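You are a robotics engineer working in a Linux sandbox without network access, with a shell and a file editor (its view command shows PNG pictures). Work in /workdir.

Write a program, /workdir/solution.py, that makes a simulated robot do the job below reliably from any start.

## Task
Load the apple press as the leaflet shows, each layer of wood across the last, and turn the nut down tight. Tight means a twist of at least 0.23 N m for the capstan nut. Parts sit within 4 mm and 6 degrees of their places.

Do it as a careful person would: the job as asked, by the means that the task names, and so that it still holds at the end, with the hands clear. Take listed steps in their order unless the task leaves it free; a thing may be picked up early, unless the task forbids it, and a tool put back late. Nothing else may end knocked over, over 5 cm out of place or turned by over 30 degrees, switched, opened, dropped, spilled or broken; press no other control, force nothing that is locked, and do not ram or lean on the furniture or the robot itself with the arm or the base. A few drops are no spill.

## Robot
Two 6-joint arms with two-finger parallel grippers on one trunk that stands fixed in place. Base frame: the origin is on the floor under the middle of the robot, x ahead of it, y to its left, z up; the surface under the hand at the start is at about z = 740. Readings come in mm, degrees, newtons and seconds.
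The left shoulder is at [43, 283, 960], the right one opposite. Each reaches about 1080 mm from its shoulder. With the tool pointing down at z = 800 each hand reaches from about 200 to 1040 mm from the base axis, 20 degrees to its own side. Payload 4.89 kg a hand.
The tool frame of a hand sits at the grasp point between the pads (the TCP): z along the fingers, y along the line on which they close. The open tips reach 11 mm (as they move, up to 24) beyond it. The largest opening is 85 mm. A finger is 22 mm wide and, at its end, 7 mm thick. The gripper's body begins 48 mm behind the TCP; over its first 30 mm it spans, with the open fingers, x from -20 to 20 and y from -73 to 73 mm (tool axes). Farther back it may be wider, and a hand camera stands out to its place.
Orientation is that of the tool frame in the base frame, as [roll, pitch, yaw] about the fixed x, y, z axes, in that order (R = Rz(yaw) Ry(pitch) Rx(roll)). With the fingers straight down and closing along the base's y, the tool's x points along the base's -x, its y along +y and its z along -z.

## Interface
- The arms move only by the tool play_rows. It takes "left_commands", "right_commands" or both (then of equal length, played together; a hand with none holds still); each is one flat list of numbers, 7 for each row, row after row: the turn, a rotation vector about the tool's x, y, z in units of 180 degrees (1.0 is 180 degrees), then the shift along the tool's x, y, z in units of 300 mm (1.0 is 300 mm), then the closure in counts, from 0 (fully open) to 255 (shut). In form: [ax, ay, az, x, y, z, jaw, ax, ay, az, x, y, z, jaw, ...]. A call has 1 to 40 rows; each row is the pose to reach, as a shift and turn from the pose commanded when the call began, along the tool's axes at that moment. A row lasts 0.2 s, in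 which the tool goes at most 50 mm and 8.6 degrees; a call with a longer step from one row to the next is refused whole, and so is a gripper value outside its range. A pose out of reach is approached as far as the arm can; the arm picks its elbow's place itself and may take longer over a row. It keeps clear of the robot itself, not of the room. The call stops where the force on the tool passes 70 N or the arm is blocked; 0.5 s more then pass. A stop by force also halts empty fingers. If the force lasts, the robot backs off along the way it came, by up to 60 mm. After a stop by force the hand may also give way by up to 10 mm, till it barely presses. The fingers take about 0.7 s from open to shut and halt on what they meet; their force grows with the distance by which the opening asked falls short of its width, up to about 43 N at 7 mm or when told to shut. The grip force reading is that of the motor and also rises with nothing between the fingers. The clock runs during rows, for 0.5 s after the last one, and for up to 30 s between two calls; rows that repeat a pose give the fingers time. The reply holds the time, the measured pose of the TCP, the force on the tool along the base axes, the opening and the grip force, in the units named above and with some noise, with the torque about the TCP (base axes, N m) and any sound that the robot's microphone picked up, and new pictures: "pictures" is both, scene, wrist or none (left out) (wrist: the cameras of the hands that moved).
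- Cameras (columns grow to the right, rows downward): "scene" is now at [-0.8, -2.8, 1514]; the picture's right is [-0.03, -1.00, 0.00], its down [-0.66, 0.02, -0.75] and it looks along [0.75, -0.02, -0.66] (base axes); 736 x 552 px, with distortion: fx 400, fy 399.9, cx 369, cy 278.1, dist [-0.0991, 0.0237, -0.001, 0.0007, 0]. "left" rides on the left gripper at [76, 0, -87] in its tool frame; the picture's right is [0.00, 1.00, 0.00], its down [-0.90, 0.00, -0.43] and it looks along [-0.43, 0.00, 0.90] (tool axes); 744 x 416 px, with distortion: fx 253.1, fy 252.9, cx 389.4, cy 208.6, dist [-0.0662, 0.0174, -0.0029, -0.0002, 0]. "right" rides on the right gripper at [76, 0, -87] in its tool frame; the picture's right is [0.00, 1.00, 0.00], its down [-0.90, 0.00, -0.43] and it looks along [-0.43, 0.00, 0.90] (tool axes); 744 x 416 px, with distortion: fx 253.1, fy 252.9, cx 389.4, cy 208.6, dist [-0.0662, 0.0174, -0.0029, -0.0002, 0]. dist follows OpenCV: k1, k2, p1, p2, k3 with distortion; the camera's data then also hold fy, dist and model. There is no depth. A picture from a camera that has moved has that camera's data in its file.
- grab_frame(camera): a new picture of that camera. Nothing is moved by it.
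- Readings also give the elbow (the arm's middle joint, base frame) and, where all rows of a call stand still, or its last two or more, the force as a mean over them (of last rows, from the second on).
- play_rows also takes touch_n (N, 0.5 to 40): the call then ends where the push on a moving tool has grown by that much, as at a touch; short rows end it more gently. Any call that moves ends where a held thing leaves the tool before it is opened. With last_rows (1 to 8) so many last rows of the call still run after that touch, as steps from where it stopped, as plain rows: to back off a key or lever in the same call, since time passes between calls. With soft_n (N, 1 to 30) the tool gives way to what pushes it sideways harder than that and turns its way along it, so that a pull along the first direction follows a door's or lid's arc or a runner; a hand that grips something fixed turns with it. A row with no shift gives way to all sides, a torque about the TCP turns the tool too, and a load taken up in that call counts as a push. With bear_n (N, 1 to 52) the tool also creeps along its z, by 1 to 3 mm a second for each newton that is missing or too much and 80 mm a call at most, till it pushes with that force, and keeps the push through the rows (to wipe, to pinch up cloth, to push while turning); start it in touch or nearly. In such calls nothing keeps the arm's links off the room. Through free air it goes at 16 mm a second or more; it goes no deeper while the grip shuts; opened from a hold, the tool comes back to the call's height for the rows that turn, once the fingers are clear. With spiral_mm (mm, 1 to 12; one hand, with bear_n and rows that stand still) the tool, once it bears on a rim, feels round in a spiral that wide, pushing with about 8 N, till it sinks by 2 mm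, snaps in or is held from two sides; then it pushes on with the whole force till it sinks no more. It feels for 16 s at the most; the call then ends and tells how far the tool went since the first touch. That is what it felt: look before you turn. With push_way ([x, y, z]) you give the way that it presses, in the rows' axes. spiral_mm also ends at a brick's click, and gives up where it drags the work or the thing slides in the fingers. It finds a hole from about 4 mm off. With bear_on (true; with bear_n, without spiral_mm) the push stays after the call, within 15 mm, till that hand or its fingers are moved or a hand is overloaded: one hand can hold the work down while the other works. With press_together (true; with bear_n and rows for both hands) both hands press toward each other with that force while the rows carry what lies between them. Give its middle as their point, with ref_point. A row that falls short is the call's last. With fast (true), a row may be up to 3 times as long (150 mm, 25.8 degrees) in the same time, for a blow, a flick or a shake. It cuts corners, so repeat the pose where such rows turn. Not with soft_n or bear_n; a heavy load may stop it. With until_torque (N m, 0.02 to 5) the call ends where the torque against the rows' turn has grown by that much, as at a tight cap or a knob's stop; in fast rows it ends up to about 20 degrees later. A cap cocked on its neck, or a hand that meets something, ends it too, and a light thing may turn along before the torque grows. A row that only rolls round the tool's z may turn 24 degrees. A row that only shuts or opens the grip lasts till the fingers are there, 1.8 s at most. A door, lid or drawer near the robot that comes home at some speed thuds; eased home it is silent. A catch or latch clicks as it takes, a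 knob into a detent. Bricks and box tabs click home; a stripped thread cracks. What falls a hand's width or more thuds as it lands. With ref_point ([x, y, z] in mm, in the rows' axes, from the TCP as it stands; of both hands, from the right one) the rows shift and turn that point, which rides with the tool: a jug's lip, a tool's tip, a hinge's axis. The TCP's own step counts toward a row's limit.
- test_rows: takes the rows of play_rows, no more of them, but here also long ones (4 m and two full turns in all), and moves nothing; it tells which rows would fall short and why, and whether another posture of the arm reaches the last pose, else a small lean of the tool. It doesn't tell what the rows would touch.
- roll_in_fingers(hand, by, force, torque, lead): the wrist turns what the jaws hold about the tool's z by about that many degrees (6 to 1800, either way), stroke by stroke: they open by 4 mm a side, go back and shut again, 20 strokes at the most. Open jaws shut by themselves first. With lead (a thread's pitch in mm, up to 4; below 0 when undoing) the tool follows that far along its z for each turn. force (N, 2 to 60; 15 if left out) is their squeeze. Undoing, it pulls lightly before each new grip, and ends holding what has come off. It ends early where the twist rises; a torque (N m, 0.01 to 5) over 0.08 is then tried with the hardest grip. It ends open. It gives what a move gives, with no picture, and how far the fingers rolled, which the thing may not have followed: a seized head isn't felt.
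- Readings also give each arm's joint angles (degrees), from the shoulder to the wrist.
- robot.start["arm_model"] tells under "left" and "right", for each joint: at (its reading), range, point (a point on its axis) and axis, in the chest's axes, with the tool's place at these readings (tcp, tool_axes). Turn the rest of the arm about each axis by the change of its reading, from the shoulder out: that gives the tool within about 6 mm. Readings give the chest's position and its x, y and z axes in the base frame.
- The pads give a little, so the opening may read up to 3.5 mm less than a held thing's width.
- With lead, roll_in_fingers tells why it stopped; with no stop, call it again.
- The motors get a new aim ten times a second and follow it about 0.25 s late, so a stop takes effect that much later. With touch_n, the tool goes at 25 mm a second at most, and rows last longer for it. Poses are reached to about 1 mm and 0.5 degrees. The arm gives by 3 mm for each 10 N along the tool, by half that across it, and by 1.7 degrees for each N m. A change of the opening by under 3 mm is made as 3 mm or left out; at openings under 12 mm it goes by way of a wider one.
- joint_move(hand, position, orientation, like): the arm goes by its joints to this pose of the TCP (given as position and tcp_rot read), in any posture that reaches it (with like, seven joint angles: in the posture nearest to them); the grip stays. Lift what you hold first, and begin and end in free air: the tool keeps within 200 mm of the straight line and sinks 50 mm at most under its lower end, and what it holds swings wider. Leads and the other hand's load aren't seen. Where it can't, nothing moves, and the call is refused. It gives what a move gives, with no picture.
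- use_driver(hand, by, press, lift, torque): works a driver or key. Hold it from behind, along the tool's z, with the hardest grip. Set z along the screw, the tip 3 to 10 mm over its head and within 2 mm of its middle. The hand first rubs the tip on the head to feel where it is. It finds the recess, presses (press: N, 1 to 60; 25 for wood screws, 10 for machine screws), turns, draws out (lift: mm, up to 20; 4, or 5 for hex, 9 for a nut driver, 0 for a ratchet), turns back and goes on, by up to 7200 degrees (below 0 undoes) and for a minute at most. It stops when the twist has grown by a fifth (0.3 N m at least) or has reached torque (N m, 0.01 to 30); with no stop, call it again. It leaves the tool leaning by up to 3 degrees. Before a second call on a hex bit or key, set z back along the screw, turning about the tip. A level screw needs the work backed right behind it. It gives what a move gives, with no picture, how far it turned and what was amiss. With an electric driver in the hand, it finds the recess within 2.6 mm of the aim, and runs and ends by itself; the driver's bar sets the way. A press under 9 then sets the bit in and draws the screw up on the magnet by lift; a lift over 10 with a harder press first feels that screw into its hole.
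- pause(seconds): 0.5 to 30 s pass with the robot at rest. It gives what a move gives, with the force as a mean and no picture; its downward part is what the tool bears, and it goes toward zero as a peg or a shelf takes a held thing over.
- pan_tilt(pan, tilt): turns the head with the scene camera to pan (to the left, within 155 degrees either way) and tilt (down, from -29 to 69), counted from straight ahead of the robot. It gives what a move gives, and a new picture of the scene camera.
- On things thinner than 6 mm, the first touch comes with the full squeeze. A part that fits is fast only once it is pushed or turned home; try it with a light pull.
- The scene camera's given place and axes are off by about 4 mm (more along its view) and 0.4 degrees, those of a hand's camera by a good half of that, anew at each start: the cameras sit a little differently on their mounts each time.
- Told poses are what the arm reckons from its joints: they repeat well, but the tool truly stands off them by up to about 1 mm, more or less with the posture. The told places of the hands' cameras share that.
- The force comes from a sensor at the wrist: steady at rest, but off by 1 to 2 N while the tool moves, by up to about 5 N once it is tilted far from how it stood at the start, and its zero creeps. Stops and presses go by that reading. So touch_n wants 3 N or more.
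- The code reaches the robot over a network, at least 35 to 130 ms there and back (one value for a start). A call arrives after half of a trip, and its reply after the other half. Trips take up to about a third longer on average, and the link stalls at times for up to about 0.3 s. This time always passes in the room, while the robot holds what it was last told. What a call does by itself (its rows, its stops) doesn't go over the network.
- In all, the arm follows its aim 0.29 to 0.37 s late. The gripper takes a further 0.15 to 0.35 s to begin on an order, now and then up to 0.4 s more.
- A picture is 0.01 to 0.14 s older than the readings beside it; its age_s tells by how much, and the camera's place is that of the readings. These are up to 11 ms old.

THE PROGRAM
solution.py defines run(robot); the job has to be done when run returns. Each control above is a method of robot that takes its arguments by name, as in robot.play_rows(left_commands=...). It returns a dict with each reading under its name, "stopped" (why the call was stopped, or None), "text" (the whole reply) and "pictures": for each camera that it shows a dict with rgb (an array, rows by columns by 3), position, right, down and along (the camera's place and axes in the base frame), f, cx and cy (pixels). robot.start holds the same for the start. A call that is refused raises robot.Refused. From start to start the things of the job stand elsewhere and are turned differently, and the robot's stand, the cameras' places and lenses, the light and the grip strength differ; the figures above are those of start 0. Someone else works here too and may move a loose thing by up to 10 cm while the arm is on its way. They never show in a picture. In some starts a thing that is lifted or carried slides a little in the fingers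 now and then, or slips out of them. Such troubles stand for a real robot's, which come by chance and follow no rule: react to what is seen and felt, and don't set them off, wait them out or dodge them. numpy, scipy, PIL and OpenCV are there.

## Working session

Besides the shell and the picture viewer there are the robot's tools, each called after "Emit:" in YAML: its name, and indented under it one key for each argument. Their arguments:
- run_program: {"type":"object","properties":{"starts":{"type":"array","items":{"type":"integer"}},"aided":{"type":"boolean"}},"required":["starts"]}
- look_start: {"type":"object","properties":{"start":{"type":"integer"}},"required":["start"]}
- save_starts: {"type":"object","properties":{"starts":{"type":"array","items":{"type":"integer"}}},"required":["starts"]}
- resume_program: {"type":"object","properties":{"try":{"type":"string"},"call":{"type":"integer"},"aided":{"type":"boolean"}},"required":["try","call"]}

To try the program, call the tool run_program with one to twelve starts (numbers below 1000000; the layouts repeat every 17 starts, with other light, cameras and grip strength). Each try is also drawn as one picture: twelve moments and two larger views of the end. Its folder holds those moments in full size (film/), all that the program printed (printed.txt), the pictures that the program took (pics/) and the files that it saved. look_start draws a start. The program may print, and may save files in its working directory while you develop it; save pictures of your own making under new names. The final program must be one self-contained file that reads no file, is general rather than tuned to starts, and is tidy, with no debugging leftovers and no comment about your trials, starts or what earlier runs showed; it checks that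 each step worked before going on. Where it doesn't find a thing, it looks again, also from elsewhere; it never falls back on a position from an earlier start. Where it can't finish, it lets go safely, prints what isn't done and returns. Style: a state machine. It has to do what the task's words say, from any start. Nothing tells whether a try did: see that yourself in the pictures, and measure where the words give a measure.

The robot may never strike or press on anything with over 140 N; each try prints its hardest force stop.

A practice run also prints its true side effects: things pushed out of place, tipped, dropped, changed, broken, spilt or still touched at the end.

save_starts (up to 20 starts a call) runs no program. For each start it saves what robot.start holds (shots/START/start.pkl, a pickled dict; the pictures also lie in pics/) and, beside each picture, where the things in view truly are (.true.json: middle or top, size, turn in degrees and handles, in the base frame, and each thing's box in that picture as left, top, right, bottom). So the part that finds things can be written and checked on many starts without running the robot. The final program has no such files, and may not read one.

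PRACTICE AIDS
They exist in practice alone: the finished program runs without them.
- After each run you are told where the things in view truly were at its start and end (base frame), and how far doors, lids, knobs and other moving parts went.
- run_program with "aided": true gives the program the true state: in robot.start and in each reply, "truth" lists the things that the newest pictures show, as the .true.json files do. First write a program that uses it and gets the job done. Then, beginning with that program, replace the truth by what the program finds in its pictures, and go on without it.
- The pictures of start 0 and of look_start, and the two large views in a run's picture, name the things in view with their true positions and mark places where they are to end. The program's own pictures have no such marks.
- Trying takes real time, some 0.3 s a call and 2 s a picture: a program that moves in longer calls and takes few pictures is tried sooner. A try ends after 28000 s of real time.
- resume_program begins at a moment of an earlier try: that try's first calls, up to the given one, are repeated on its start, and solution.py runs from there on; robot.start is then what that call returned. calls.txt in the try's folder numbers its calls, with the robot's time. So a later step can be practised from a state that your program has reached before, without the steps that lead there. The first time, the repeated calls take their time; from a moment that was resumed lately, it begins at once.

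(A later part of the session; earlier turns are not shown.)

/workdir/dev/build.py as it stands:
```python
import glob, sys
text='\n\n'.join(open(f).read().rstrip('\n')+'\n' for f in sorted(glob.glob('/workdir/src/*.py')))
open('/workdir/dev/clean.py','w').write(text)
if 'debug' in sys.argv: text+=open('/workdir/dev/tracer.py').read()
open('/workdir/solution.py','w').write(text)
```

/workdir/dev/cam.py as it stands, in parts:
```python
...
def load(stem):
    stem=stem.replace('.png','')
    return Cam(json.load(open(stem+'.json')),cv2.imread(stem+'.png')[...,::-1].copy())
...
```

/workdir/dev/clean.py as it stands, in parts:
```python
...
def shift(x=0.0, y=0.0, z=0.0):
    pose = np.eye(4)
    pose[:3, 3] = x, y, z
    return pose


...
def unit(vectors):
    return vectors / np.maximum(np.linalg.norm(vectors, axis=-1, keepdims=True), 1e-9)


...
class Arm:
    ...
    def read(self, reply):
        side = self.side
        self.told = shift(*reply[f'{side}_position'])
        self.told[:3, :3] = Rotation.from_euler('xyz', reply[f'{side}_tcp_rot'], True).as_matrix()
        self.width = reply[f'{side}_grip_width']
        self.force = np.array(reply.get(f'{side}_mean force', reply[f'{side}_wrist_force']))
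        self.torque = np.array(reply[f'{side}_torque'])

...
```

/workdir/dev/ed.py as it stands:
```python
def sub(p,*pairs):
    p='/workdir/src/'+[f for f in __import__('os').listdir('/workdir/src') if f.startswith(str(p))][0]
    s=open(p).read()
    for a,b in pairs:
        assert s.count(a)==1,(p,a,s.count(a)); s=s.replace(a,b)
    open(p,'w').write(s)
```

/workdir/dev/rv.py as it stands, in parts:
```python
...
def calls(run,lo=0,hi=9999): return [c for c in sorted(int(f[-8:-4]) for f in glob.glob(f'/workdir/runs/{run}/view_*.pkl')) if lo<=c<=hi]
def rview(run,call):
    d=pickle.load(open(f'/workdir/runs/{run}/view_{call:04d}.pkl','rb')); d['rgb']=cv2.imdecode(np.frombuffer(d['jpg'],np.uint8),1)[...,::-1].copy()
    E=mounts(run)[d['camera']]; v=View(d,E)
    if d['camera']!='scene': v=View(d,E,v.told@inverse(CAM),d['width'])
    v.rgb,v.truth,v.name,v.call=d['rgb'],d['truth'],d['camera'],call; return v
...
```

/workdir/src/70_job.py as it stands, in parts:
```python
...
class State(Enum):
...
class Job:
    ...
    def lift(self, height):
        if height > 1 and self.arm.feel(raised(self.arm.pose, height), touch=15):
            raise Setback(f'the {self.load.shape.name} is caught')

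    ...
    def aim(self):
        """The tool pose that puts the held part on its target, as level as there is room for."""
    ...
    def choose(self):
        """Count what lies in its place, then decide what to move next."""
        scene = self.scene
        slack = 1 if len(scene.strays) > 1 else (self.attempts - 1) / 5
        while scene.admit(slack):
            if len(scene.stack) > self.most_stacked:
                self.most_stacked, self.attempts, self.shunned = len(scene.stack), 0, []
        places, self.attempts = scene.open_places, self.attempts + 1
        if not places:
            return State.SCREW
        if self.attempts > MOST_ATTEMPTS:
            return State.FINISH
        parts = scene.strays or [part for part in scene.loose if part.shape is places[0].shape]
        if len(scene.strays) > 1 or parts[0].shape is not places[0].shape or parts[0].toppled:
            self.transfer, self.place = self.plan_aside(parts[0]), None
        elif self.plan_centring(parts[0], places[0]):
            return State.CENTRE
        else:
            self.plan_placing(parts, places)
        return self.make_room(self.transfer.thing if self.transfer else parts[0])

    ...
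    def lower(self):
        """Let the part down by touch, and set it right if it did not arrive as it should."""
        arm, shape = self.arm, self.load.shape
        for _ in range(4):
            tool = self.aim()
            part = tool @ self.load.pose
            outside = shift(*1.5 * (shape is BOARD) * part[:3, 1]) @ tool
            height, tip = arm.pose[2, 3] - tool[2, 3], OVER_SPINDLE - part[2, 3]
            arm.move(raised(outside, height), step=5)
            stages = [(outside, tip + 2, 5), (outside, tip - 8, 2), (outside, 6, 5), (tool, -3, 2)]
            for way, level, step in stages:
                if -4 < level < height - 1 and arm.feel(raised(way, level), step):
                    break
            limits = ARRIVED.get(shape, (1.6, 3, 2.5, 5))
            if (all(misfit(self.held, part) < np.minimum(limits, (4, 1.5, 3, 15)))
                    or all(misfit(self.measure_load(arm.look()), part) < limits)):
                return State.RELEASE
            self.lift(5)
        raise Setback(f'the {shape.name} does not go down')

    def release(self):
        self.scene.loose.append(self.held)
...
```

```bash
cd /workdir && echo 66; sed -n 226,240p runs/027_start66/log.txt | cut -c1-175; echo 67; sed -n 308,322p runs/027_start67/log.txt | cut -c1-175; echo 65; sed -n 338,391p runs/027_start65/log.txt | cut -c1-175 | grep -v "have "
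```

```text
66
  #120 t0 grab  {'camera': 'left'}
    fit[measure] half-moon board n1 m0.73 moved [-0.5, -0.1, -0.2] [706.1, 332.5, 751.4] yaw -90.1 tilt 0.7 | ERR [-0.3, 0.5, 1.1] dyaw -0.1 true tilt 0
    fit[measure] half-moon board n1 m0.81 moved [-1.0, -0.3, 0.1] [706.3, 332.6, 762.5] yaw 89.9 tilt 177.8 | ERR [-0.6, 0.4, -14.6] dyaw 179.9 true tilt 0
    fit[measure] half-moon board n1 m0.71 moved [0.1, -0.1, 0.1] [706.2, 332.4, 750.1] yaw -90.1 tilt 0.0 | ERR [-0.3, 0.4, 0.1] dyaw -0.1 true tilt 0
    fit[refit] half-moon board n1 m0.74 moved [-0.5, -0.2, -0.2] [706.2, 332.4, 751.3] yaw -90.1 tilt 0.5 | ERR [-0.3, 0.5, 1.2] dyaw -0.1 true tilt 0
    fit[measure] half-moon board n4 m0.72 moved [-0.2, -0.1, 0.2] [706.6, 332.6, 751.6] yaw -90.1 tilt 0.1 | ERR [0.1, 0.6, 1.6] dyaw -0.1 true tilt 0
    fit[measure] half-moon board n4 m0.76 moved [-0.3, -0.1, 0.5] [706.6, 332.6, 762.1] yaw 89.9 tilt 179.6 | ERR [0.0, 0.5, -14.1] dyaw 179.9 true tilt 0
    fit[measure] half-moon board n4 m0.71 moved [0.1, 0.0, 0.5] [706.7, 332.7, 750.5] yaw -90.1 tilt 0.1 | ERR [0.2, 0.6, 0.5] dyaw -0.1 true tilt 0
== GRASP at call 120
  #121 t259 play 2  l [738.8, 300.8, 831.9] [179.8, -12.0, 90.0] w31.5 F[0.3, -0.7, -0.3] T[0.08, 0.06, 0.0]
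  #122 t260 play 3  l [738.8, 300.7, 831.9] [179.8, -12.0, 90.0] w31.5 F[0.21, -0.66, -0.57] T[0.06, 0.05, -0.01]
  #123 t263 play 9 {'touch_n': 5.0} l [739.0, 310.1, 788.5] [179.8, -12.0, 90.0] w31.5 F[0.5, -0.5, 0.5] T[0.05, 0.08, 0.01]
  #124 t264 play 3  l [739.0, 310.1, 788.5] [179.8, -12.0, 90.0] w0.0 F[0.77, -0.46, 0.58] T[0.07, 0.07, 0.01]
** SETBACK the half-moon board is not between the fingers
== RECOVER at call 124
67
  #155 t352 play 15  r [784.1, -305.1, 868.7] [179.6, 12.3, 156.4] w85.2 F[0.5, 0.0, 0.9] T[0.02, 0.11, -0.01]
  #156 t0 grab  {'camera': 'right'}
    fit[measure] block n1 m0.84 moved [0.4, 0.3, -0.5] [831.4, -322.4, 750.2] yaw 156.4 tilt 1.0 | ERR [0.2, 0.4, 0.2] dyaw 0.4 true tilt 0
    fit[measure] block n1 m0.86 moved [-0.1, -0.3, 0.0] [831.3, -322.7, 750.0] yaw 156.3 tilt 0.0 | ERR [0.3, 0.3, 0.0] dyaw 0.3 true tilt 0
    fit[refit] block n1 m0.85 moved [0.3, 0.3, -0.3] [831.2, -322.4, 750.5] yaw 156.4 tilt 0.9 | ERR [0.1, 0.5, 0.5] dyaw 0.4 true tilt 0
    fit[refit] block n1 m0.86 moved [0.1, -0.2, -0.1] [801.0, -238.0, 750.4] yaw 11.6 tilt 0.5 | ERR [-0.0, 0.1, 0.4] dyaw -0.4 true tilt 0
    fit[refit] washer n1 m0.76 moved [0.0, -0.1, 1.5] [717.9, -405.5, 755.1] yaw -0.0 tilt 8.8 | ERR [-0.0, 1.0, 0.6] dyaw 0.0 true tilt 12
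    fit[measure] block n4 m0.78 moved [0.1, 0.2, -0.2] [831.0, -322.6, 750.6] yaw 156.3 tilt 0.7 | ERR [-0.1, 0.3, 0.6] dyaw 0.3 true tilt 0
    fit[measure] block n4 m0.78 moved [-0.0, -0.2, 0.2] [831.0, -322.8, 750.2] yaw 156.2 tilt 0.0 | ERR [-0.0, 0.2, 0.2] dyaw 0.2 true tilt 0
== GRASP at call 156
  #157 t354 play 2  r [793.7, -307.1, 829.2] [179.7, 12.2, 155.8] w37.6 F[0.9, 0.2, 1.0] T[-0.01, 0.16, -0.03]
  #158 t355 play 3  r [793.7, -307.1, 829.2] [179.7, 12.2, 155.8] w37.6 F[0.84, 0.2, 0.83] T[0.01, 0.16, -0.03]
  #159 t357 play 9 {'touch_n': 5.0} r [799.3, -309.1, 796.8] [179.8, 12.1, 156.3] w37.6 F[0.9, 0.1, 0.7] T[0.02, 0.13, -0.03] !! stopped in row 9 (right hand): the force on th
** SETBACK the fingers met something on the way to the block
== RECOVER at call 159
65
    fit[measure] half-moon board n4 m0.53 moved [-0.2, -0.1, -0.4] [565.9, 342.2, 739.7] yaw 103.8 tilt 31.4 | ERR [8.4, 1.4, 12.3] dyaw 179.8 true tilt 148
== GRASP at call 150
  #151 t355 play 2  l [479.1, 294.3, 804.9] [119.5, -11.4, 122.9] w25.8 F[-0.7, -1.0, -1.2] T[0.14, -0.06, -0.16]
  #152 t356 play 3  l [479.1, 294.3, 804.8] [119.5, -11.4, 122.9] w25.8 F[-0.66, -1.06, -1.18] T[0.16, -0.06, -0.14]
  #153 t359 play 10 {'touch_n': 5.0} l [510.8, 319.6, 782.9] [119.6, -11.4, 122.5] w25.8 F[-0.9, -2.3, -1.5] T[0.22, -0.1, -0.01]
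  #154 t361 play 3  l [510.7, 319.5, 782.9] [119.5, -11.4, 122.5] w11.2 F[-1.13, -1.87, -1.38] T[0.21, -0.12, -0.05]
  #155 t364 play 10 {'touch_n': 15} l [510.9, 319.6, 828.2] [119.6, -11.4, 122.5] w10.9 F[-0.2, -0.9, -2.7] T[0.2, -0.07, -0.13]
== CARRY at call 155
  #156 t371 play 34  l [617.4, 115.8, 1007.9] [-147.7, -18.8, -120.6] w10.9 F[0.7, 1.4, -1.7] T[-0.22, -0.01, -0.18]
  #157 t373 play 6  l [635.1, 80.9, 1022.6] [-132.7, -15.3, -100.6] w10.9 F[0.8, 0.6, -2.4] T[-0.15, -0.09, -0.24]
  #158 t0 grab  {'camera': 'left'}
    fit[measure_load] half-moon board n1 m0.67 moved [-0.8, -0.6, -1.2] [682.8, 75.2, 966.2] yaw 95.1 tilt 45.8 | ERR [0.2, 0.3, -2.2] dyaw -0.9 true tilt 44
    fit[measure_load] half-moon board n1 m0.70 moved [3.1, -1.5, -4.4] [687.1, 73.4, 963.1] yaw 93.3 tilt 45.3 | ERR [4.1, -0.4, -5.4] dyaw -2.7 true tilt 44
    fit[measure_load] half-moon board n1 m0.72 moved [2.6, -3.9, -3.8] [686.4, 72.8, 963.7] yaw 96.2 tilt 45.3 | ERR [3.5, -3.1, -4.8] dyaw 0.2 true tilt 44
  #159 t375 play 2  l [636.2, 81.1, 1023.4] [-132.8, -15.3, -100.6] w10.9 F[0.5, 0.2, -2.7] T[-0.14, -0.15, -0.18]
  #160 t379 play 20 {'touch_n': 5.0} l [720.8, 30.6, 1023.8] [-132.2, -14.6, -100.2] w10.9 F[0.4, 0.7, -1.5] T[-0.12, -0.04, -0.21]
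  #161 t0 grab  {'camera': 'left'}
    fit[measure_load] half-moon board n1 m0.67 moved [-0.0, -0.5, -0.3] [769.0, 25.1, 967.5] yaw 95.6 tilt 45.4 | ERR [0.2, 0.1, -2.0] dyaw -0.4 true tilt 44
    fit[measure_load] half-moon board n1 m0.72 moved [3.4, -1.1, -2.8] [772.9, 23.7, 965.1] yaw 94.0 tilt 44.7 | ERR [3.6, -0.4, -4.5] dyaw -2.0 true tilt 44
    fit[measure_load] half-moon board n1 m0.75 moved [3.2, -0.7, -2.5] [772.6, 26.3, 965.5] yaw 97.4 tilt 44.4 | ERR [3.4, -0.3, -4.2] dyaw 1.4 true tilt 44
    fit[follow_press] pan n1 m0.76 moved [-1.1, 0.2, -0.0] [769.4, 26.3, 740.0] yaw -0.1 tilt 0.0 | ERR [-0.6, -0.7, 0.0] dyaw 0.0 true tilt 0
== LOWER at call 161
  #162 t381 play 2  l [716.4, 30.2, 1024.8] [-133.0, -13.2, -98.6] w10.9 F[0.6, 0.2, -2.1] T[-0.09, -0.06, -0.17]
  #163 t383 play 5 {'touch_n': 5.0} l [716.5, 30.1, 1002.9] [-133.0, -13.2, -98.6] w10.9 F[0.3, 0.2, -1.6] T[-0.07, -0.06, -0.14]
  #164 t385 play 6 {'touch_n': 5.0} l [716.3, 30.1, 992.0] [-133.0, -13.2, -98.6] w10.9 F[0.8, 0.0, -1.9] T[-0.08, -0.04, -0.17]
  #165 t386 play 16 {'touch_n': 5.0} l [715.7, 30.1, 979.4] [-132.8, -13.3, -98.6] w11.2 F[1.0, -0.1, -1.7] T[-0.07, 0.0, -0.16] !! stopped in row 5 (left hand): the force on 
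  #166 t0 grab  {'camera': 'left'}
    fit[measure_load] half-moon board n1 m0.73 moved [0.1, 0.0, 0.2] [767.8, 26.0, 920.6] yaw 95.4 tilt 44.5 | ERR [3.5, -0.2, -5.1] dyaw -2.6 true tilt 44
    fit[measure_load] half-moon board n1 m0.75 moved [-0.4, 0.1, 0.6] [767.3, 26.2, 920.9] yaw 95.6 tilt 44.6 | ERR [3.0, -0.1, -4.7] dyaw -2.4 true tilt 44
    fit[measure_load] half-moon board n1 m0.76 moved [-0.1, 0.2, 0.4] [767.8, 26.2, 920.8] yaw 95.5 tilt 44.3 | ERR [3.3, -0.0, -4.9] dyaw -2.5 true tilt 44
  #167 t387 play 1 {'touch_n': 15} l [715.8, 29.9, 984.4] [-132.8, -13.3, -98.6] w11.2 F[1.1, 0.3, -2.2] T[-0.11, -0.05, -0.23]
  #168 t389 play 2  l [716.7, 30.2, 985.5] [-133.3, -13.3, -98.5] w10.9 F[0.9, 0.2, -2.5] T[-0.12, -0.09, -0.2]
  #169 t390 play 15 {'touch_n': 5.0} l [716.0, 30.5, 980.0] [-133.4, -13.4, -98.5] w11.2 F[-0.3, 0.3, -1.6] T[-0.12, -0.07, -0.22] !! stopped in row 3 (left hand): the force o
  #170 t0 grab  {'camera': 'left'}
    fit[measure_load] half-moon board n1 m0.75 moved [0.1, 0.1, 0.2] [767.8, 26.4, 920.9] yaw 95.3 tilt 44.7 | ERR [3.6, -0.8, -4.7] dyaw -2.7 true tilt 44
    fit[measure_load] half-moon board n1 m0.75 moved [-0.0, -0.0, 0.3] [767.6, 26.3, 921.0] yaw 95.3 tilt 44.7 | ERR [3.5, -0.9, -4.6] dyaw -2.7 true tilt 44
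    fit[measure_load] half-moon board n1 m0.76 moved [1.9, -0.4, -1.3] [769.9, 24.7, 919.5] yaw 93.4 tilt 44.2 | ERR [5.4, -1.1, -6.3] dyaw -4.6 true tilt 44
  #171 t391 play 1 {'touch_n': 15} l [716.2, 30.6, 984.9] [-133.3, -13.3, -98.5] w10.9 F[0.9, -0.1, -2.6] T[-0.09, -0.11, -0.17]
  #172 t392 play 2  l [716.0, 29.4, 985.9] [-133.9, -13.4, -97.9] w10.9 F[0.6, 0.4, -2.9] T[-0.14, -0.16, -0.21]
  #173 t394 play 15 {'touch_n': 5.0} l [715.8, 29.4, 979.4] [-133.6, -13.5, -98.0] w11.2 F[0.2, 0.4, -2.0] T[-0.16, -0.03, -0.23] !! stopped in row 4 (left hand): the force on
  #174 t0 grab  {'camera': 'left'}
    fit[measure_load] half-moon board n1 m0.75 moved [-0.1, -0.4, -0.1] [767.4, 25.0, 920.0] yaw 95.4 tilt 44.8 | ERR [4.2, -1.1, -4.6] dyaw -2.6 true tilt 44
    fit[measure_load] half-moon board n1 m0.75 moved [1.2, -0.4, -1.3] [768.7, 24.8, 918.8] yaw 95.2 tilt 44.7 | ERR [5.5, -1.0, -5.8] dyaw -2.8 true tilt 44
    fit[measure_load] half-moon board n1 m0.76 moved [1.7, -0.7, -1.5] [769.5, 23.8, 918.8] yaw 94.0 tilt 44.3 | ERR [5.9, -1.2, -5.9] dyaw -4.0 true tilt 44
  #175 t395 play 1 {'touch_n': 15} l [716.9, 29.1, 984.1] [-133.6, -13.5, -98.0] w11.2 F[1.1, 0.3, -2.3] T[-0.12, -0.07, -0.24]
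  #176 t396 play 2  l [716.2, 30.2, 985.2] [-134.2, -13.0, -97.8] w11.2 F[0.3, 0.3, -2.3] T[-0.12, -0.11, -0.17]
  #177 t398 play 15 {'touch_n': 5.0} l [716.0, 30.3, 979.3] [-133.8, -13.1, -98.0] w11.2 F[0.7, 0.1, -1.7] T[-0.1, -0.02, -0.19] !! stopped in row 4 (left hand): the force on 
  #178 t0 grab  {'camera': 'left'}
    fit[measure_load] half-moon board n1 m0.74 moved [0.1, 0.4, 0.0] [767.5, 26.9, 919.8] yaw 95.8 tilt 44.8 | ERR [4.5, -0.6, -4.8] dyaw -2.2 true tilt 44
    fit[measure_load] half-moon board n1 m0.74 moved [1.0, 0.4, -0.7] [768.5, 26.9, 919.1] yaw 95.7 tilt 44.6 | ERR [5.3, -0.6, -5.5] dyaw -2.3 true tilt 44
    fit[measure_load] half-moon board n1 m0.74 moved [0.9, 0.4, -0.7] [768.4, 26.7, 919.1] yaw 95.6 tilt 44.7 | ERR [5.3, -0.6, -5.5] dyaw -2.4 true tilt 44
  #179 t399 play 1 {'touch_n': 15} l [716.0, 30.3, 983.8] [-133.8, -13.1, -98.0] w11.2 F[1.2, 0.3, -2.3] T[-0.13, -0.05, -0.22]
** SETBACK the half-moon board does not go down
== RECOVER at call 179
```

```bash
cd /workdir && export OMP_NUM_THREADS=1 OPENBLAS_NUM_THREADS=1 && cat > w/t33.py <<'E'
import sys; sys.path.insert(0,'/workdir/dev')
from rv import *
for run,c,name in (('027_start63',288,'nut'),('027_start66',120,'half'),('027_start67',156,'press block')):
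    for k in calls(run,c,c+12)[:3]:
        print(run,k,[(t['centre'],t['yaw']) for t in rview(run,k).truth if name in t['name']])
E
python3 w/t33.py; grep -h "SETBACK" runs/02[3-7]*/log.txt | sed 's/in row [0-9]* (\(left\|right\) hand)//' | cut -c1-90 | sort | uniq -c | sort -rn
```

```text
027_start63 288 [([680.0, -251.0, 765.0], 124.0)]
027_start63 297 [([698.0, -315.0, 765.0], 127.0)]
027_start63 299 [([698.0, -315.0, 765.0], 127.0)]
027_start66 120 [([738.0, 332.0, 763.0], -90.0), ([933.0, 172.0, 763.0], -11.0)]
027_start66 129 [([794.0, 289.0, 763.0], -88.0), ([933.0, 172.0, 763.0], -11.0)]
027_start66 131 [([794.0, 289.0, 763.0], -88.0), ([933.0, 172.0, 763.0], -11.0)]
027_start67 156 [([801.0, -238.0, 761.0], -78.0), ([831.0, -323.0, 761.0], 66.0)]
027_start67 164 [([801.0, -238.0, 761.0], -78.0), ([764.0, -327.0, 761.0], 66.0)]
027_start67 166 [([801.0, -238.0, 761.0], -78.0), ([764.0, -327.0, 761.0], 66.0)]
     13 ** SETBACK a half-moon board is not found
     11 ** SETBACK stopped : the held thing left the tool; the commanded pose is now the measured 
      6 ** SETBACK the half-moon board is not where it was
      3 ** SETBACK the fingers met something on the way to the nut
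      2 ** SETBACK the half-moon board does not go down
      2 ** SETBACK the block is not seen in the fingers
      2 ** SETBACK no free way for the left arm
      1 ** SETBACK the nut is not between the fingers
      1 ** SETBACK the half-moon board is not between the fingers
      1 ** SETBACK the fingers met something on the way to the block
      1 ** SETBACK the block is not between the fingers
      1 ** SETBACK the beam does not go down
      1 ** SETBACK no way is found to take the washer
```

```bash
cd /workdir && export OMP_NUM_THREADS=1 OPENBLAS_NUM_THREADS=1 && PYTHONPATH=dev python3 - <<'E'
from ed import sub
sub(70,('''        parts = scene.strays or [part for part in scene.loose if part.shape is places[0].shape]
''','''        due = [part for part in scene.loose if part.shape is places[0].shape]
        parts = scene.strays or sorted(due, key=lambda part: -part.toppled)
'''),
('''        """Let the part down by touch, and set it right if it did not arrive as it should."""
        arm, shape = self.arm, self.load.shape
        for _ in range(4):
            tool = self.aim()
''','''        """Let the part down by touch. If it does not arrive, set it right, and give way sideways."""
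        arm, shape = self.arm, self.load.shape
        idle_force, give = arm.force, np.zeros(3)
        for _ in range(4):
            tool = shift(*give) @ self.aim()
'''),
('''                return State.RELEASE
            self.lift(5)
''','''                return State.RELEASE
            push = (arm.force - idle_force) * (1, 1, 0)
            give += 0.8 * unit(push) * (np.linalg.norm(push) > 2.5)
            self.lift(5)
'''))
E
awk 'length>100' src/*.py; sed -n 18,34p dev/tracer.py; sed -n 105,160p dev/tracer.py; ls dev w | tr '\n' ' '; cat dev/droptest.py; cat w/t27*
```

```text
        """Let the part down by touch. If it does not arrive, set it right, and give way sideways."""
    dy = wrapped(yaw_of(thing.pose) - yaw, thing.shape.period) if thing.shape in (BOARD, BLOCK, BEAM, NUT) else 0
    return f" | ERR {_r(c - t['centre'])} dyaw {dy:.1f} true tilt {t['tilt']}"
_MODE = open('/workdir/dev/mode.txt').read().split()
_dropped = set()
def _dropping(f, kw):
    """Practice of the recovery: lets each part fall once on its way to the press."""
    job = _S.get('job'); key = next(k for k in kw if 'commands' in k); rows = np.reshape(kw[key], (-1, 7))
    if 'drop' not in _MODE or not job or job.state is not State.CARRY or not job.load or len(job.scene.stack) in _dropped or len(rows) < 6 or 'touch_n' in kw:
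        return f(**kw)
    _dropped.add(len(job.scene.stack))
    rnd = np.random.default_rng(int(abs(job.arm.pose[:3, 3].sum()) * 1000))
    k = int(rnd.integers(0, min(7, len(rows) - 3)) if rnd.random() < 0.7 else rnd.integers(0, len(rows) - 3))
    rows = rows[:k + 5].copy(); rows[k:, 6] = 255 * (1 - min(job.arm.width + (12 if job.load.shape in (BAG, CAGE) else 7), OPEN) / OPEN)
    f(**{**kw, key: rows.ravel().tolist()}); _S['calls'] += 1
    r = dict(f(**{key: [0, 0, 0, 0, 0, 0, 255] * 2, 'pictures': 'none'}))
    r['stopped'] = f'TEST DROP of {job.load.shape.name} at row {k}'
    return r
        if isinstance(o, tuple): return tuple(conv(x) for x in o)
        if isinstance(o, dict): return {k: conv(x) for k, x in o.items()}
        return o
    return conv(fields), state
def _wrap(state):
    inner = getattr(Job, state.name.lower())
    def method(self):
        c0 = _time.process_time()
        if state is State.SCREW and 'noscrew' in _MODE: return State.FINISH
        say(f"== {state.name} at call {_S['calls']}")
        if state.name in ('CHOOSE', 'CARRY', 'CHECK', 'INSPECT', 'SCREW', 'TIGHTEN', 'RECOVER', 'SEARCH', 'APPROACH', 'SET_ASIDE', 'SURVEY'):
            try: _snapshot(self, state)
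            except Exception as e: say('snapshot failed', repr(e))
        try: out = inner(self)
        except Setback as e:
            say('** SETBACK', e); raise
        if state.name in ('SURVEY', 'SEARCH'):
            say('   mounts', [_r(a.error, 2) for a in self.arms])
            for t in self.scene.things: say(f'   have {t.shape.name} m{t.match:.2f} {_pose(t.pose)}{_vs(t)}')
        if state.name == 'CHOOSE' and out is State.APPROACH:
            t = self.transfer
            say(f'   plan {t.thing.shape.name} {t.arm.side} cost {t.cost:.1f} place {self.place and PLACES.index(self.place)} grip at {_r(t.grip.pose[:3, 3])} lean {180 - tilt_of(t.grip.pose):.0f} askew {t.grip.askew} open {t.grip.opening}')
        if state.name == 'CHOOSE' and out in (State.FREE, State.CENTRE):
            say(f'   push {self.push.thing.shape.name} {self.push.arm.side} cost {self.push.cost:.1f} {_r(self.push.start[:3, 3])} -> {_r(self.push.end[:3, 3])} lean {180 - tilt_of(self.push.start):.0f}')
        if _time.process_time() - c0 > 3: say(f'   cpu {_time.process_time() - c0:.0f} s')
        return out
    setattr(Job, state.name.lower(), method)
for _state in State:
    if _state is not State.DONE: _wrap(_state)
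def run(robot):
    robot = _Robot(robot)
    try:
        if robot.start.get('t', 0) > 0:
            path = open('/workdir/dev/resume.txt').read().strip()
            robot.start = dict(_pickle.load(open('/workdir/shots/0/start.pkl', 'rb')), **robot.start)
            if path.endswith('.py'):
                exec(open(path).read(), globals()); return _resume(robot)
            fields, state = _restore(path, robot)
            _S['calls'] = int(_os.path.basename(path).split('_')[1])
            job = _S['job'] = Job(robot); vars(job).update(fields); job.state = state
            job.run()
        else:
            _S['job'] = Job(robot); _S['job'].run()
    except Exception:
        say(_tb.format_exc()); raise
dev: base0.py base1.py build.py caltest.py caltest2.py cam.py clean.py closeups.py data.py droptest.py ed.py exp1.py final.py lg.py mode.txt mont.py mounts.pkl mounts2_0.0.pkl mounts2_0.5.pkl nutfit.py padfit.py plantest.py resume.txt rv.py snap.py survtest.py tracer.py world0.pkl world1.pkl world10.pkl world11.pkl world12.pkl world13.pkl world14.pkl world15.pkl world16.pkl world2.pkl world3.pkl world4.pkl world5.pkl world6.pkl world7.pkl world8.pkl world9.pkl  w: a.png b.png c.png c0.txt c1.txt d_12_9.png d_3_9.png leaflet.png log.txt o1.txt p1.txt p2.txt res_flip.py res_flip2.py s1.txt s2.txt sheet0.png sheet1.png sheet2.png src_v2 src_v3 src_v4 src_v5 src_v6 src_v7 src_v8 state_0000_CHOOSE.pkl t1.py t10.py t11.py t12.py t13.py t14.py t15.py t16.py t17.py t18.py t19.py t2.py t20.py t21.py t22.py t23.py t24.py t25.py t26.py t27.py t27b.py t28.py t29.py t3.py t30.py t31.py t32.py t33.py t4.py t5.py t6.py t7.py t8.py t9.py """random level drop poses near each part's start: is there a transfer, else a push?"""
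import sys,time,io,contextlib; sys.path.insert(0,'/workdir/dev')
from plantest import *
from collections import Counter
C=Counter()
def draw(s,t,poses,out):
    im=np.full((400,400,3),255,np.uint8); c=poses[0][:2,3]
    def dots(P,col):
        for p in P: cv2.circle(im,(int(200-(p[1]-c[1])),int(200-(p[0]-c[0]))),1,col,-1)
    for o in s.things:
        if o is not t: dots(o.points,(150,150,150) if o.shape is SLATE else (0,0,0))
    for p,col in zip(poses,((0,0,255),(0,160,0),(255,0,0),(200,0,200))): dots(Thing(t.shape,p).points,col)
    cv2.putText(im,os.path.basename(out),(5,15),0,0.5,(255,0,0)); cv2.imwrite(out,im)
for k in map(int,sys.argv[1:]):
    rnd=np.random.default_rng(k)
    for idx in (0,2,3,5,6,7,8,9):
        J=job_for(k); s=J.scene
        for pl in PLACES[:idx]:
            s.loose.remove([t for t in s.loose if t.shape is pl.shape][0]); s.stack[pl]=Thing(pl.shape,s.frame@pl.pose)
        sh=PLACES[idx].shape; mine=[t for t in s.loose if t.shape is sh]
        for t in mine[1:]:
            s.loose.remove(t); pl=[p for p in PLACES if p.shape is sh and p not in s.stack][0]; s.stack[pl]=Thing(sh,s.frame@pl.pose)
        t=mine[0]; others=[o for o in s.things if o is not t]; p0=t.pose.copy()
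        for _ in range(200):
            d=rnd.uniform(-1,1,2)*110; rest=sh.rests[rnd.integers(len(sh.rests))]
            P=shift(*p0[:2,3]+d,740)@turn(Z,yaw_of(p0)+rnd.normal()*25)@rest
            if clearance(Thing(sh,raised(P,5)).points,[o for o in others if o.shape is SLATE],0).min()<0: P=raised(P,10)
            g=clearance(Thing(sh,P).points,[o for o in others if o.shape is not SLATE],30).min()
            if 0<g<12 and np.hypot(*(Thing(sh,P).points-s.pan.middle).T[:2]).min()>109: break
        else: continue
        t.pose=P; snaps=[]; t0=time.time(); trail=[]
        try:
            with contextlib.redirect_stdout(io.StringIO()):
                for _ in range(4):
                    snaps.append((J,t.pose.copy())); st=J.choose(); trail.append('t%.0f'%J.transfer.cost if J.transfer else 'none'); trail.append(st.name[:4]+('%.0f'%(J.transfer.cost if st is State.APPROACH else J.push.cost))+('v' if st is State.APPROACH and J.place is None else ''))
                    if st is State.FREE: J.push_part()
                    else: break
        except Setback as e: trail.append('SETBACK '+str(e))
        C[(len(snaps),trail[-1][:4])]+=1
        if len(snaps)>1 or 'SET' in trail[-1] or time.time()-t0>25: print(k,sh.name,'T' if t.toppled else '',P[:3,3].round(),trail,J.notes,round(time.time()-t0),flush=True); draw(s,t,[p for _,p in snaps],f'/workdir/w/d_{k}_{idx}.png')
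print(C)
"""overturned boards at random places: chain of plans"""
import sys,time,io,contextlib; sys.path.insert(0,'/workdir/dev')
from plantest import *
from collections import Counter
C=Counter()
for k in map(int,sys.argv[1:]):
    rnd=np.random.default_rng(k)
    for idx,rest in ((3,1),(4,2),(3,2),(4,1)):
        J=job_for(k); s=J.scene
        for pl in PLACES[:idx]:
            s.loose.remove([t for t in s.loose if t.shape is pl.shape][0]); s.stack[pl]=Thing(pl.shape,s.frame@pl.pose)
        t=[t for t in s.loose if t.shape is BOARD][0]; others=[o for o in s.things if o is not t]; p0=t.pose.copy()
        for _ in range(200):
            d=rnd.uniform(-1,1,2)*130
            P=shift(*p0[:2,3]+d,740)@turn(Z,rnd.uniform(0,360))@BOARD.rests[rest]
            if clearance(Thing(BOARD,raised(P,5)).points,[o for o in others if o.shape is SLATE],0).min()<0: P=raised(P,10)
            g=clearance(Thing(BOARD,P).points,[o for o in others if o.shape is not SLATE],30).min()
            if 0<g and np.hypot(*(Thing(BOARD,P).points-s.pan.middle).T[:2]).min()>109: break
        t.pose=P; t0=time.time(); trail=[]
        try:
            with contextlib.redirect_stdout(io.StringIO()):
                for _ in range(5):
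                    J.transfer=J.plan_aside(t); st=J.make_room(t)
                    if st is State.FREE: trail.append('push'); J.push_part(); continue
                    T=J.transfer; arm=T.arm
                    trail.append(f'{T.thing.shape.name[:4]}{T.thing.toppled}:{arm.side[0]} c{T.cost:.0f} w{T.grip.width}')
                    if T.thing is not t: break
                    tool=t.pose@T.grip.pose
                    hover=backed(tool,STANDOFF)
                    if np.isfinite(arm.strain(hover)) and crowding(arm,[hover],OPEN,s.things)<1: J.travel(arm,hover)
                    else: trail.append('lookout'); J.look_at(t.middle,220,arms=[arm])
                    J.travel(arm,backed(tool,45),T.grip.opening); arm.grip(T.grip.opening); arm.feel(tool); arm.grip(T.grip.width)
                    s.loose.remove(t); J.load=Thing(BOARD,inverse(arm.pose)@t.pose); J.lift_clear()
                    J.put_down=lambda: (arm.move(raised(arm.pose,750-J.held.points[:,2].min())),setattr(J,'final',J.held),J.let_go())
                    J.set_aside(); s.loose.pop(); f=J.final
                    if T.grip.width==10: trail.append('UPRIGHT'); break
                    t=Thing(BOARD,f.pose if f.toppled==2 and tilt_of(f.pose)<150 else f.pose@inverse(tipped(25,24)@BOARD.rests[1])@BOARD.rests[2]); s.loose.append(t)
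        except Setback as e: trail.append('SETBACK '+str(e))
        C[trail[-1][:7]]+=1
        print(k,P[:3,3].round(),round(yaw_of(P)),trail,J.notes,round(time.time()-t0),flush=True)
print(C)
"""overturned boards at random places: chain of plans"""
import sys,time,io,contextlib; sys.path.insert(0,'/workdir/dev')
from plantest import *
from collections import Counter
C=Counter()
for k in map(int,sys.argv[1:]):
    rnd=np.random.default_rng(k)
    for idx,rest in ((3,1),(4,2),(3,2),(4,1)):
        J=job_for(k); s=J.scene
        for pl in PLACES[:idx]:
            s.loose.remove([t for t in s.loose if t.shape is pl.shape][0]); s.stack[pl]=Thing(pl.shape,s.frame@pl.pose)
        t=[t for t in s.loose if t.shape is BOARD][0]; others=[o for o in s.things if o is not t]; p0=t.pose.copy()
        for _ in range(200):
            d=rnd.uniform(-1,1,2)*130
            P=shift(*p0[:2,3]+d,740)@turn(Z,rnd.uniform(0,360))@BOARD.rests[rest]
            if clearance(Thing(BOARD,raised(P,5)).points,[o for o in others if o.shape is SLATE],0).min()<0: P=raised(P,10)
            g=clearance(Thing(BOARD,P).points,[o for o in others if o.shape is not SLATE],30).min()
            if 0<g and np.hypot(*(Thing(BOARD,P).points-s.pan.middle).T[:2]).min()>109: break
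        t.pose=P; t0=time.time(); trail=[]
        try:
            with contextlib.redirect_stdout(io.StringIO()):
                for _ in range(5):
                    J.transfer=J.plan_aside(t); st=J.make_room(t)
                    if st is State.FREE: trail.append('push'); J.push_part(); continue
                    T=J.transfer; arm=T.arm
                    trail.append(f'{T.thing.shape.name[:4]}{T.thing.toppled}:{arm.side[0]} c{T.cost:.0f} w{T.grip.width}')
                    if T.thing is not t: break
                    tool=t.pose@T.grip.pose
                    hover=backed(tool,STANDOFF)
                    if np.isfinite(arm.strain(hover)) and crowding(arm,[hover],OPEN,s.things)<1: J.travel(arm,hover)
                    else: trail.append('lookout'); J.look_at(t.middle,220,arms=[arm])
                    J.travel(arm,backed(tool,45),T.grip.opening); arm.grip(T.grip.opening); arm.feel(tool); arm.grip(T.grip.width)
                    s.loose.remove(t); J.load=Thing(BOARD,inverse(arm.pose)@t.pose); J.lift_clear()
                    J.put_down=lambda: (arm.move(raised(arm.pose,750-J.held.points[:,2].min())),setattr(J,'final',J.held),J.let_go())
                    print(k,idx,"held roll",arm.posture(arm.pose)[:2],arm.pose[:3].round(2).tolist(),file=sys.stderr); J.set_aside(); print("  after",arm.posture(arm.pose)[:2],J.final.pose[:3,3].round(),J.final.toppled,file=sys.stderr); s.loose.pop(); f=J.final
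                    if T.grip.width==10: trail.append('UPRIGHT'); break
                    t=Thing(BOARD,f.pose if f.toppled==2 and tilt_of(f.pose)<150 else f.pose@inverse(tipped(25,24)@BOARD.rests[1])@BOARD.rests[2]); s.loose.append(t)
        except Setback as e: trail.append('SETBACK '+str(e))
        C[trail[-1][:7]]+=1
        print(k,P[:3,3].round(),round(yaw_of(P)),trail,J.notes,round(time.time()-t0),flush=True)
print(C)
```

```bash
cd /workdir && PYTHONPATH=dev python3 - <<'E'
from ed import sub
sub(70,('''If it does not arrive, set it right, and give way sideways."""''','''If it does not arrive, set it right and give way to it."""'''))
import re,glob,collections
C=collections.Counter(); n=0
for f in sorted(glob.glob('runs/0*/log.txt')):
    L=open(f).read().split('\n'); cur=None; n+=1
    for i,l in enumerate(L):
        m=re.match(r'   plan (.*) (left|right) cost',l)
        if m: cur=m.group(1)
        if l.startswith('** SETBACK') and ('left the tool' in l or 'TEST DROP' in l):
            C[cur,'TEST' in l]+=1
            if cur=='cage':
                nxt=next((x for x in L[i:] if 'have cage' in x),'')
                print(f[5:17],l[11:50],'|',L[i-1][2:70],'|',nxt[8:130])
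print(n,C)
E
cat w/res_flip2.py; cat dev/plantest.py
```

```text
017_start18/ TEST DROP of cage at row 0 | #148 t309 play 19  l [814.6, 286.8, 965.1] [179.9, 0.1, 143.7] w0.0  | cage m0.66 [858.6, 356.1, 750.0] yaw -0.9 tilt 0.2 | ERR [1.4, -0.9, 0.5] dyaw 0.0 true tilt 0
017_start21/ TEST DROP of cage at row 1 | #134 t268 play 25  l [661.6, 320.8, 983.3] [175.4, -2.6, -85.9] w0.0 | cage m0.75 [715.1, 374.1, 748.5] yaw 1.5 tilt 6.6 | ERR [0.3, 0.4, -0.3] dyaw 0.0 true tilt 7
017_start25/ TEST DROP of cage at row 0 | #153 t314 play 18  l [737.4, 244.9, 968.0] [179.8, -0.1, 141.6] w0.0 | cage m0.69 [778.7, 318.6, 749.3] yaw 11.1 tilt 0.2 | ERR [-0.2, 0.6, -0.2] dyaw 0.0 true tilt 0
017_start32/ TEST DROP of cage at row 4 | #135 t285 play 18  l [826.1, 251.9, 1004.2] [-177.3, 1.3, 75.7] w0.0 | cage m0.67 [957.5, 347.6, 747.3] yaw 12.3 tilt 5.8 | ERR [2.3, 0.6, -0.4] dyaw 0.0 true tilt 6
023_start50/ stopped in row 4 (left hand): the held  | #115 t249 play 18  l [873.8, 319.7, 970.5] [-175.7, 3.0, 76.1] w0.0  | cage m0.69 [886.1, 312.8, 748.5] yaw 1.5 tilt 6.2 | ERR [-0.6, -0.0, 0.7] dyaw 0.0 true tilt 6
026_start59/ stopped in row 10 (left hand): the held | #112 t245 play 24  l [773.5, 204.2, 987.8] [179.7, 0.1, 171.2] w0.0  | cage m0.71 [786.3, 195.3, 749.1] yaw 14.4 tilt 0.2 | ERR [-0.8, -0.5, -0.4] dyaw 0.0 true tilt 0
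48 Counter({('half-moon board', False): 9, ('block', False): 8, ('bag', True): 8, ('half-moon board', True): 8, ('beam', False): 6, ('block', True): 6, ('cage', True): 4, ('washer', False): 3, ('beam', True): 3, ('bag', False): 3, ('washer', True): 2, ('nut', True): 2, ('nut', False): 2, ('cage', False): 2})
def _from_log(robot, run, first, last, stacked):
    import re
    job = _S['job'] = Job(robot); L = open(f'/workdir/runs/{run}/log.txt').read().split('\n')
    m = eval([l for l in L if 'mounts' in l][0].split('mounts')[1])
    for arm, e in zip(job.arms, m): arm.error[:] = e
    things = []
    for l in L[first - 1:last]:
        m = re.match(r'   have (.*) m([\d.]+) (\[.*?\]) yaw ([-\d.]+) tilt ([\d.]+)', l)
        things.append(Thing(_SHAPES[m.group(1)], shift(*eval(m.group(3))) @ turn(Z, float(m.group(4))), float(m.group(2))))
    sc = job.scene; sc.pan, sc.spout = things[:2]
    sc.stack = dict(zip(PLACES, things[2:2 + stacked]))
    sc.loose = things[2 + stacked:12]; sc.fixtures = things[12:]
    job.most_stacked = stacked
    return job
def _resume(robot):
    job = _from_log(robot, '017_start32', 1291, 1307, 9); _S['calls'] = 511
    job.arm = job.arms[1]
    job.state = State.CHOOSE; job.run()
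import sys,time,io,contextlib; sys.path.insert(0,'/workdir/dev')
from data import *
SPINDLE=Shape('s',lambda x,y,z,r:within(r-7.5,span(z,40,200)),PAN.edges,0,200)
def job_for(k):
    r=FakeRobot(k); J=Job(r); W=world(k); s=J.scene
    s.pan=W[0]; s.spout=[t for t in W if t.shape is SPOUT][0]
    s.loose=[t for t in W if t.shape in SEARCH_ORDER]; s.fixtures=[t for t in W if t.shape in(SLATE,RAILS,LEAFLET,CLOTH)]
    for a in J.arms: a.told=a.home.copy()
    def play(a):
        def f(poses,**o):
            poses=list(poses)
            if poses:
                if not a.can_follow(poses): J.notes.append('UNREACH')
                a.told=poses[-1].copy(); J.rows+=len(poses)
            a.width=J.transfer.grip.width if (a.opening==0 and J.transfer) else a.opening
            return False
        return f
    for a in J.arms: a.play=play(a); a.look=lambda:None
    J.notes=[]; J.rows=0
    return J
if __name__=='__main__':
  for k in map(int,sys.argv[1:]):
    J=job_for(k); s=J.scene; out=J.notes; t0=time.time()
    try:
      with contextlib.redirect_stdout(io.StringIO()):
        while J.choose() is State.APPROACH:
            p=J.transfer; g=p.grip; sh=p.thing.shape; arm=p.arm
            out.append('%s%s:%s%.0f(%.0f,%.0f%s)'%('VIA' if J.place is None else '',sh.name[:4],p.arm.side[0],p.cost,180-tilt_of(g.pose),g.opening-g.width,',a%d'%g.askew if g.askew else ''))
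            hover=backed(p.thing.pose@g.pose,STANDOFF)
            if np.isfinite(arm.strain(hover)) and crowding(arm,[hover],OPEN,s.things)<1: J.travel(arm,hover)
            else: J.look_at(p.thing.middle,220,arms=[arm])
            J.feel_for_ground=lambda *a:None
            J.grasp()
            if J.place is None:
                J.put_down=lambda:(J.arm.move(raised(J.arm.pose,-50)),J.let_go())
                J.set_aside(); continue
            hv=J.hover()
            J.travel(arm,shift(*(J.load.shape.radius+30)*arm.homeward(hv))@hv)
            arm.move(hv); arm.move(J.aim()); gp=min(clearance(carry(np.array([raised(arm.pose,h) for h in range(0,130,8)]+[backed(arm.pose,b) for b in (10,20,32)]),hand_points(round(g.width+5))[None][0]),[Thing(SPINDLE,s.pan.pose)],30).min(),30); out[-1]+='g%.0f'%gp; J.release(); s.strays[0].pose=s.strays[0].pose@inverse(g.release)
            J.look_at(s.pan.middle+60*Z,230,arms=[arm])
        n=0; tot=0
        while tot<2160 and n<40:
            nut=J.nut
            arm,g,an=plan_stroke(J.arms,nut,s.things,335)
            J.travel(arm,backed(nut.pose@g.pose,WITHDRAW+4),g.opening); arm.move(nut.pose@g.pose); arm.grip(0)
            J.turn_nut(an); J.let_go(); tot+=an; n+=1
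        out.append('strokes %d'%n)
        J.tight=True; J.finish()
    except Setback as e: out.append('SETBACK '+str(e))
    print(k,' '.join(out),'rows',J.rows,round(time.time()-t0),flush=True)
```

```bash
cd /workdir && export OMP_NUM_THREADS=1 OPENBLAS_NUM_THREADS=1 && python3 dev/build.py && (python3 dev/plantest.py 0 6 10 & python3 dev/plantest.py 13 14 15; wait) | cut -c1-250; awk 'length>100' solution.py; grep -n "open(\|pickle\|truth\|debug" solution.py; wc -l solution.py; md5sum solution.py; rm -rf w/src_v9; cp -r src w/src_v9
```

```text
13 bag:r5(18,12)g7 bag:l5(18,12)g7 cage:l7(0,17)g3 half:l12(32,16)g8 half:l18(32,16)g13 bloc:r6(12,16)g11 bloc:r7(12,16)g10 beam:r6(22,16)g12 wash:r7(7,14)g16 nut:r4(12,16)g11 strokes 8 rows 1712 19
0 bag:l7(18,12)g7 bag:r6(18,12)g7 cage:l5(0,17)g3 half:l7(12,16)g5 half:l8(12,16)g5 bloc:r6(12,16)g10 bloc:r6(12,16)g10 beam:r4(0,16)g12 wash:r7(0,14)g16 nut:r7(22,16)g11 strokes 8 rows 1708 31
14 bag:r8(18,12)g7 bag:l7(18,12)g7 cage:l5(0,17)g3 half:l7(12,16)g5 half:l7(12,16)g5 bloc:r6(12,16)g11 bloc:r7(12,16)g10 beam:r5(12,16)g12 wash:r8(13,14)g16 nut:r4(12,16)g10 strokes 8 rows 1798 28
6 bag:l6(18,12)g7 bag:r5(18,12)g7 cage:l8(0,17)g3 half:l8(22,16)g6 half:l19(32,16)g13 bloc:r6(12,16)g10 bloc:r7(12,16)g10 beam:r6(22,16)g12 wash:r11(13,14)g16 nut:r7(22,16)g11 strokes 24 rows 2089 18
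15 bag:r5(18,12)g7 bag:l5(18,12)g7 cage:l8(0,17)g3 half:l7(12,16)g5 half:l10(32,16)g8 bloc:r6(12,16)g11 bloc:r7(12,16)g11 beam:r6(22,16)g12 wash:r9(7,14)g16 nut:r6(12,16)g10 strokes 12 rows 1888 17
10 bag:l7(18,12)g7 bag:r6(18,12)g7 cage:r5(0,17)g3 half:r7(12,16)g5 half:r7(12,16)g5 bloc:l6(12,16)g10 bloc:l7(0,16)g9 beam:l5(0,16)g12 wash:l7(0,14)g16 nut:l3(0,16)g10 strokes 9 rows 1772 27
1994 solution.py
bfb43fa4a2d4cb8efcc9994771d76b75  solution.py
```

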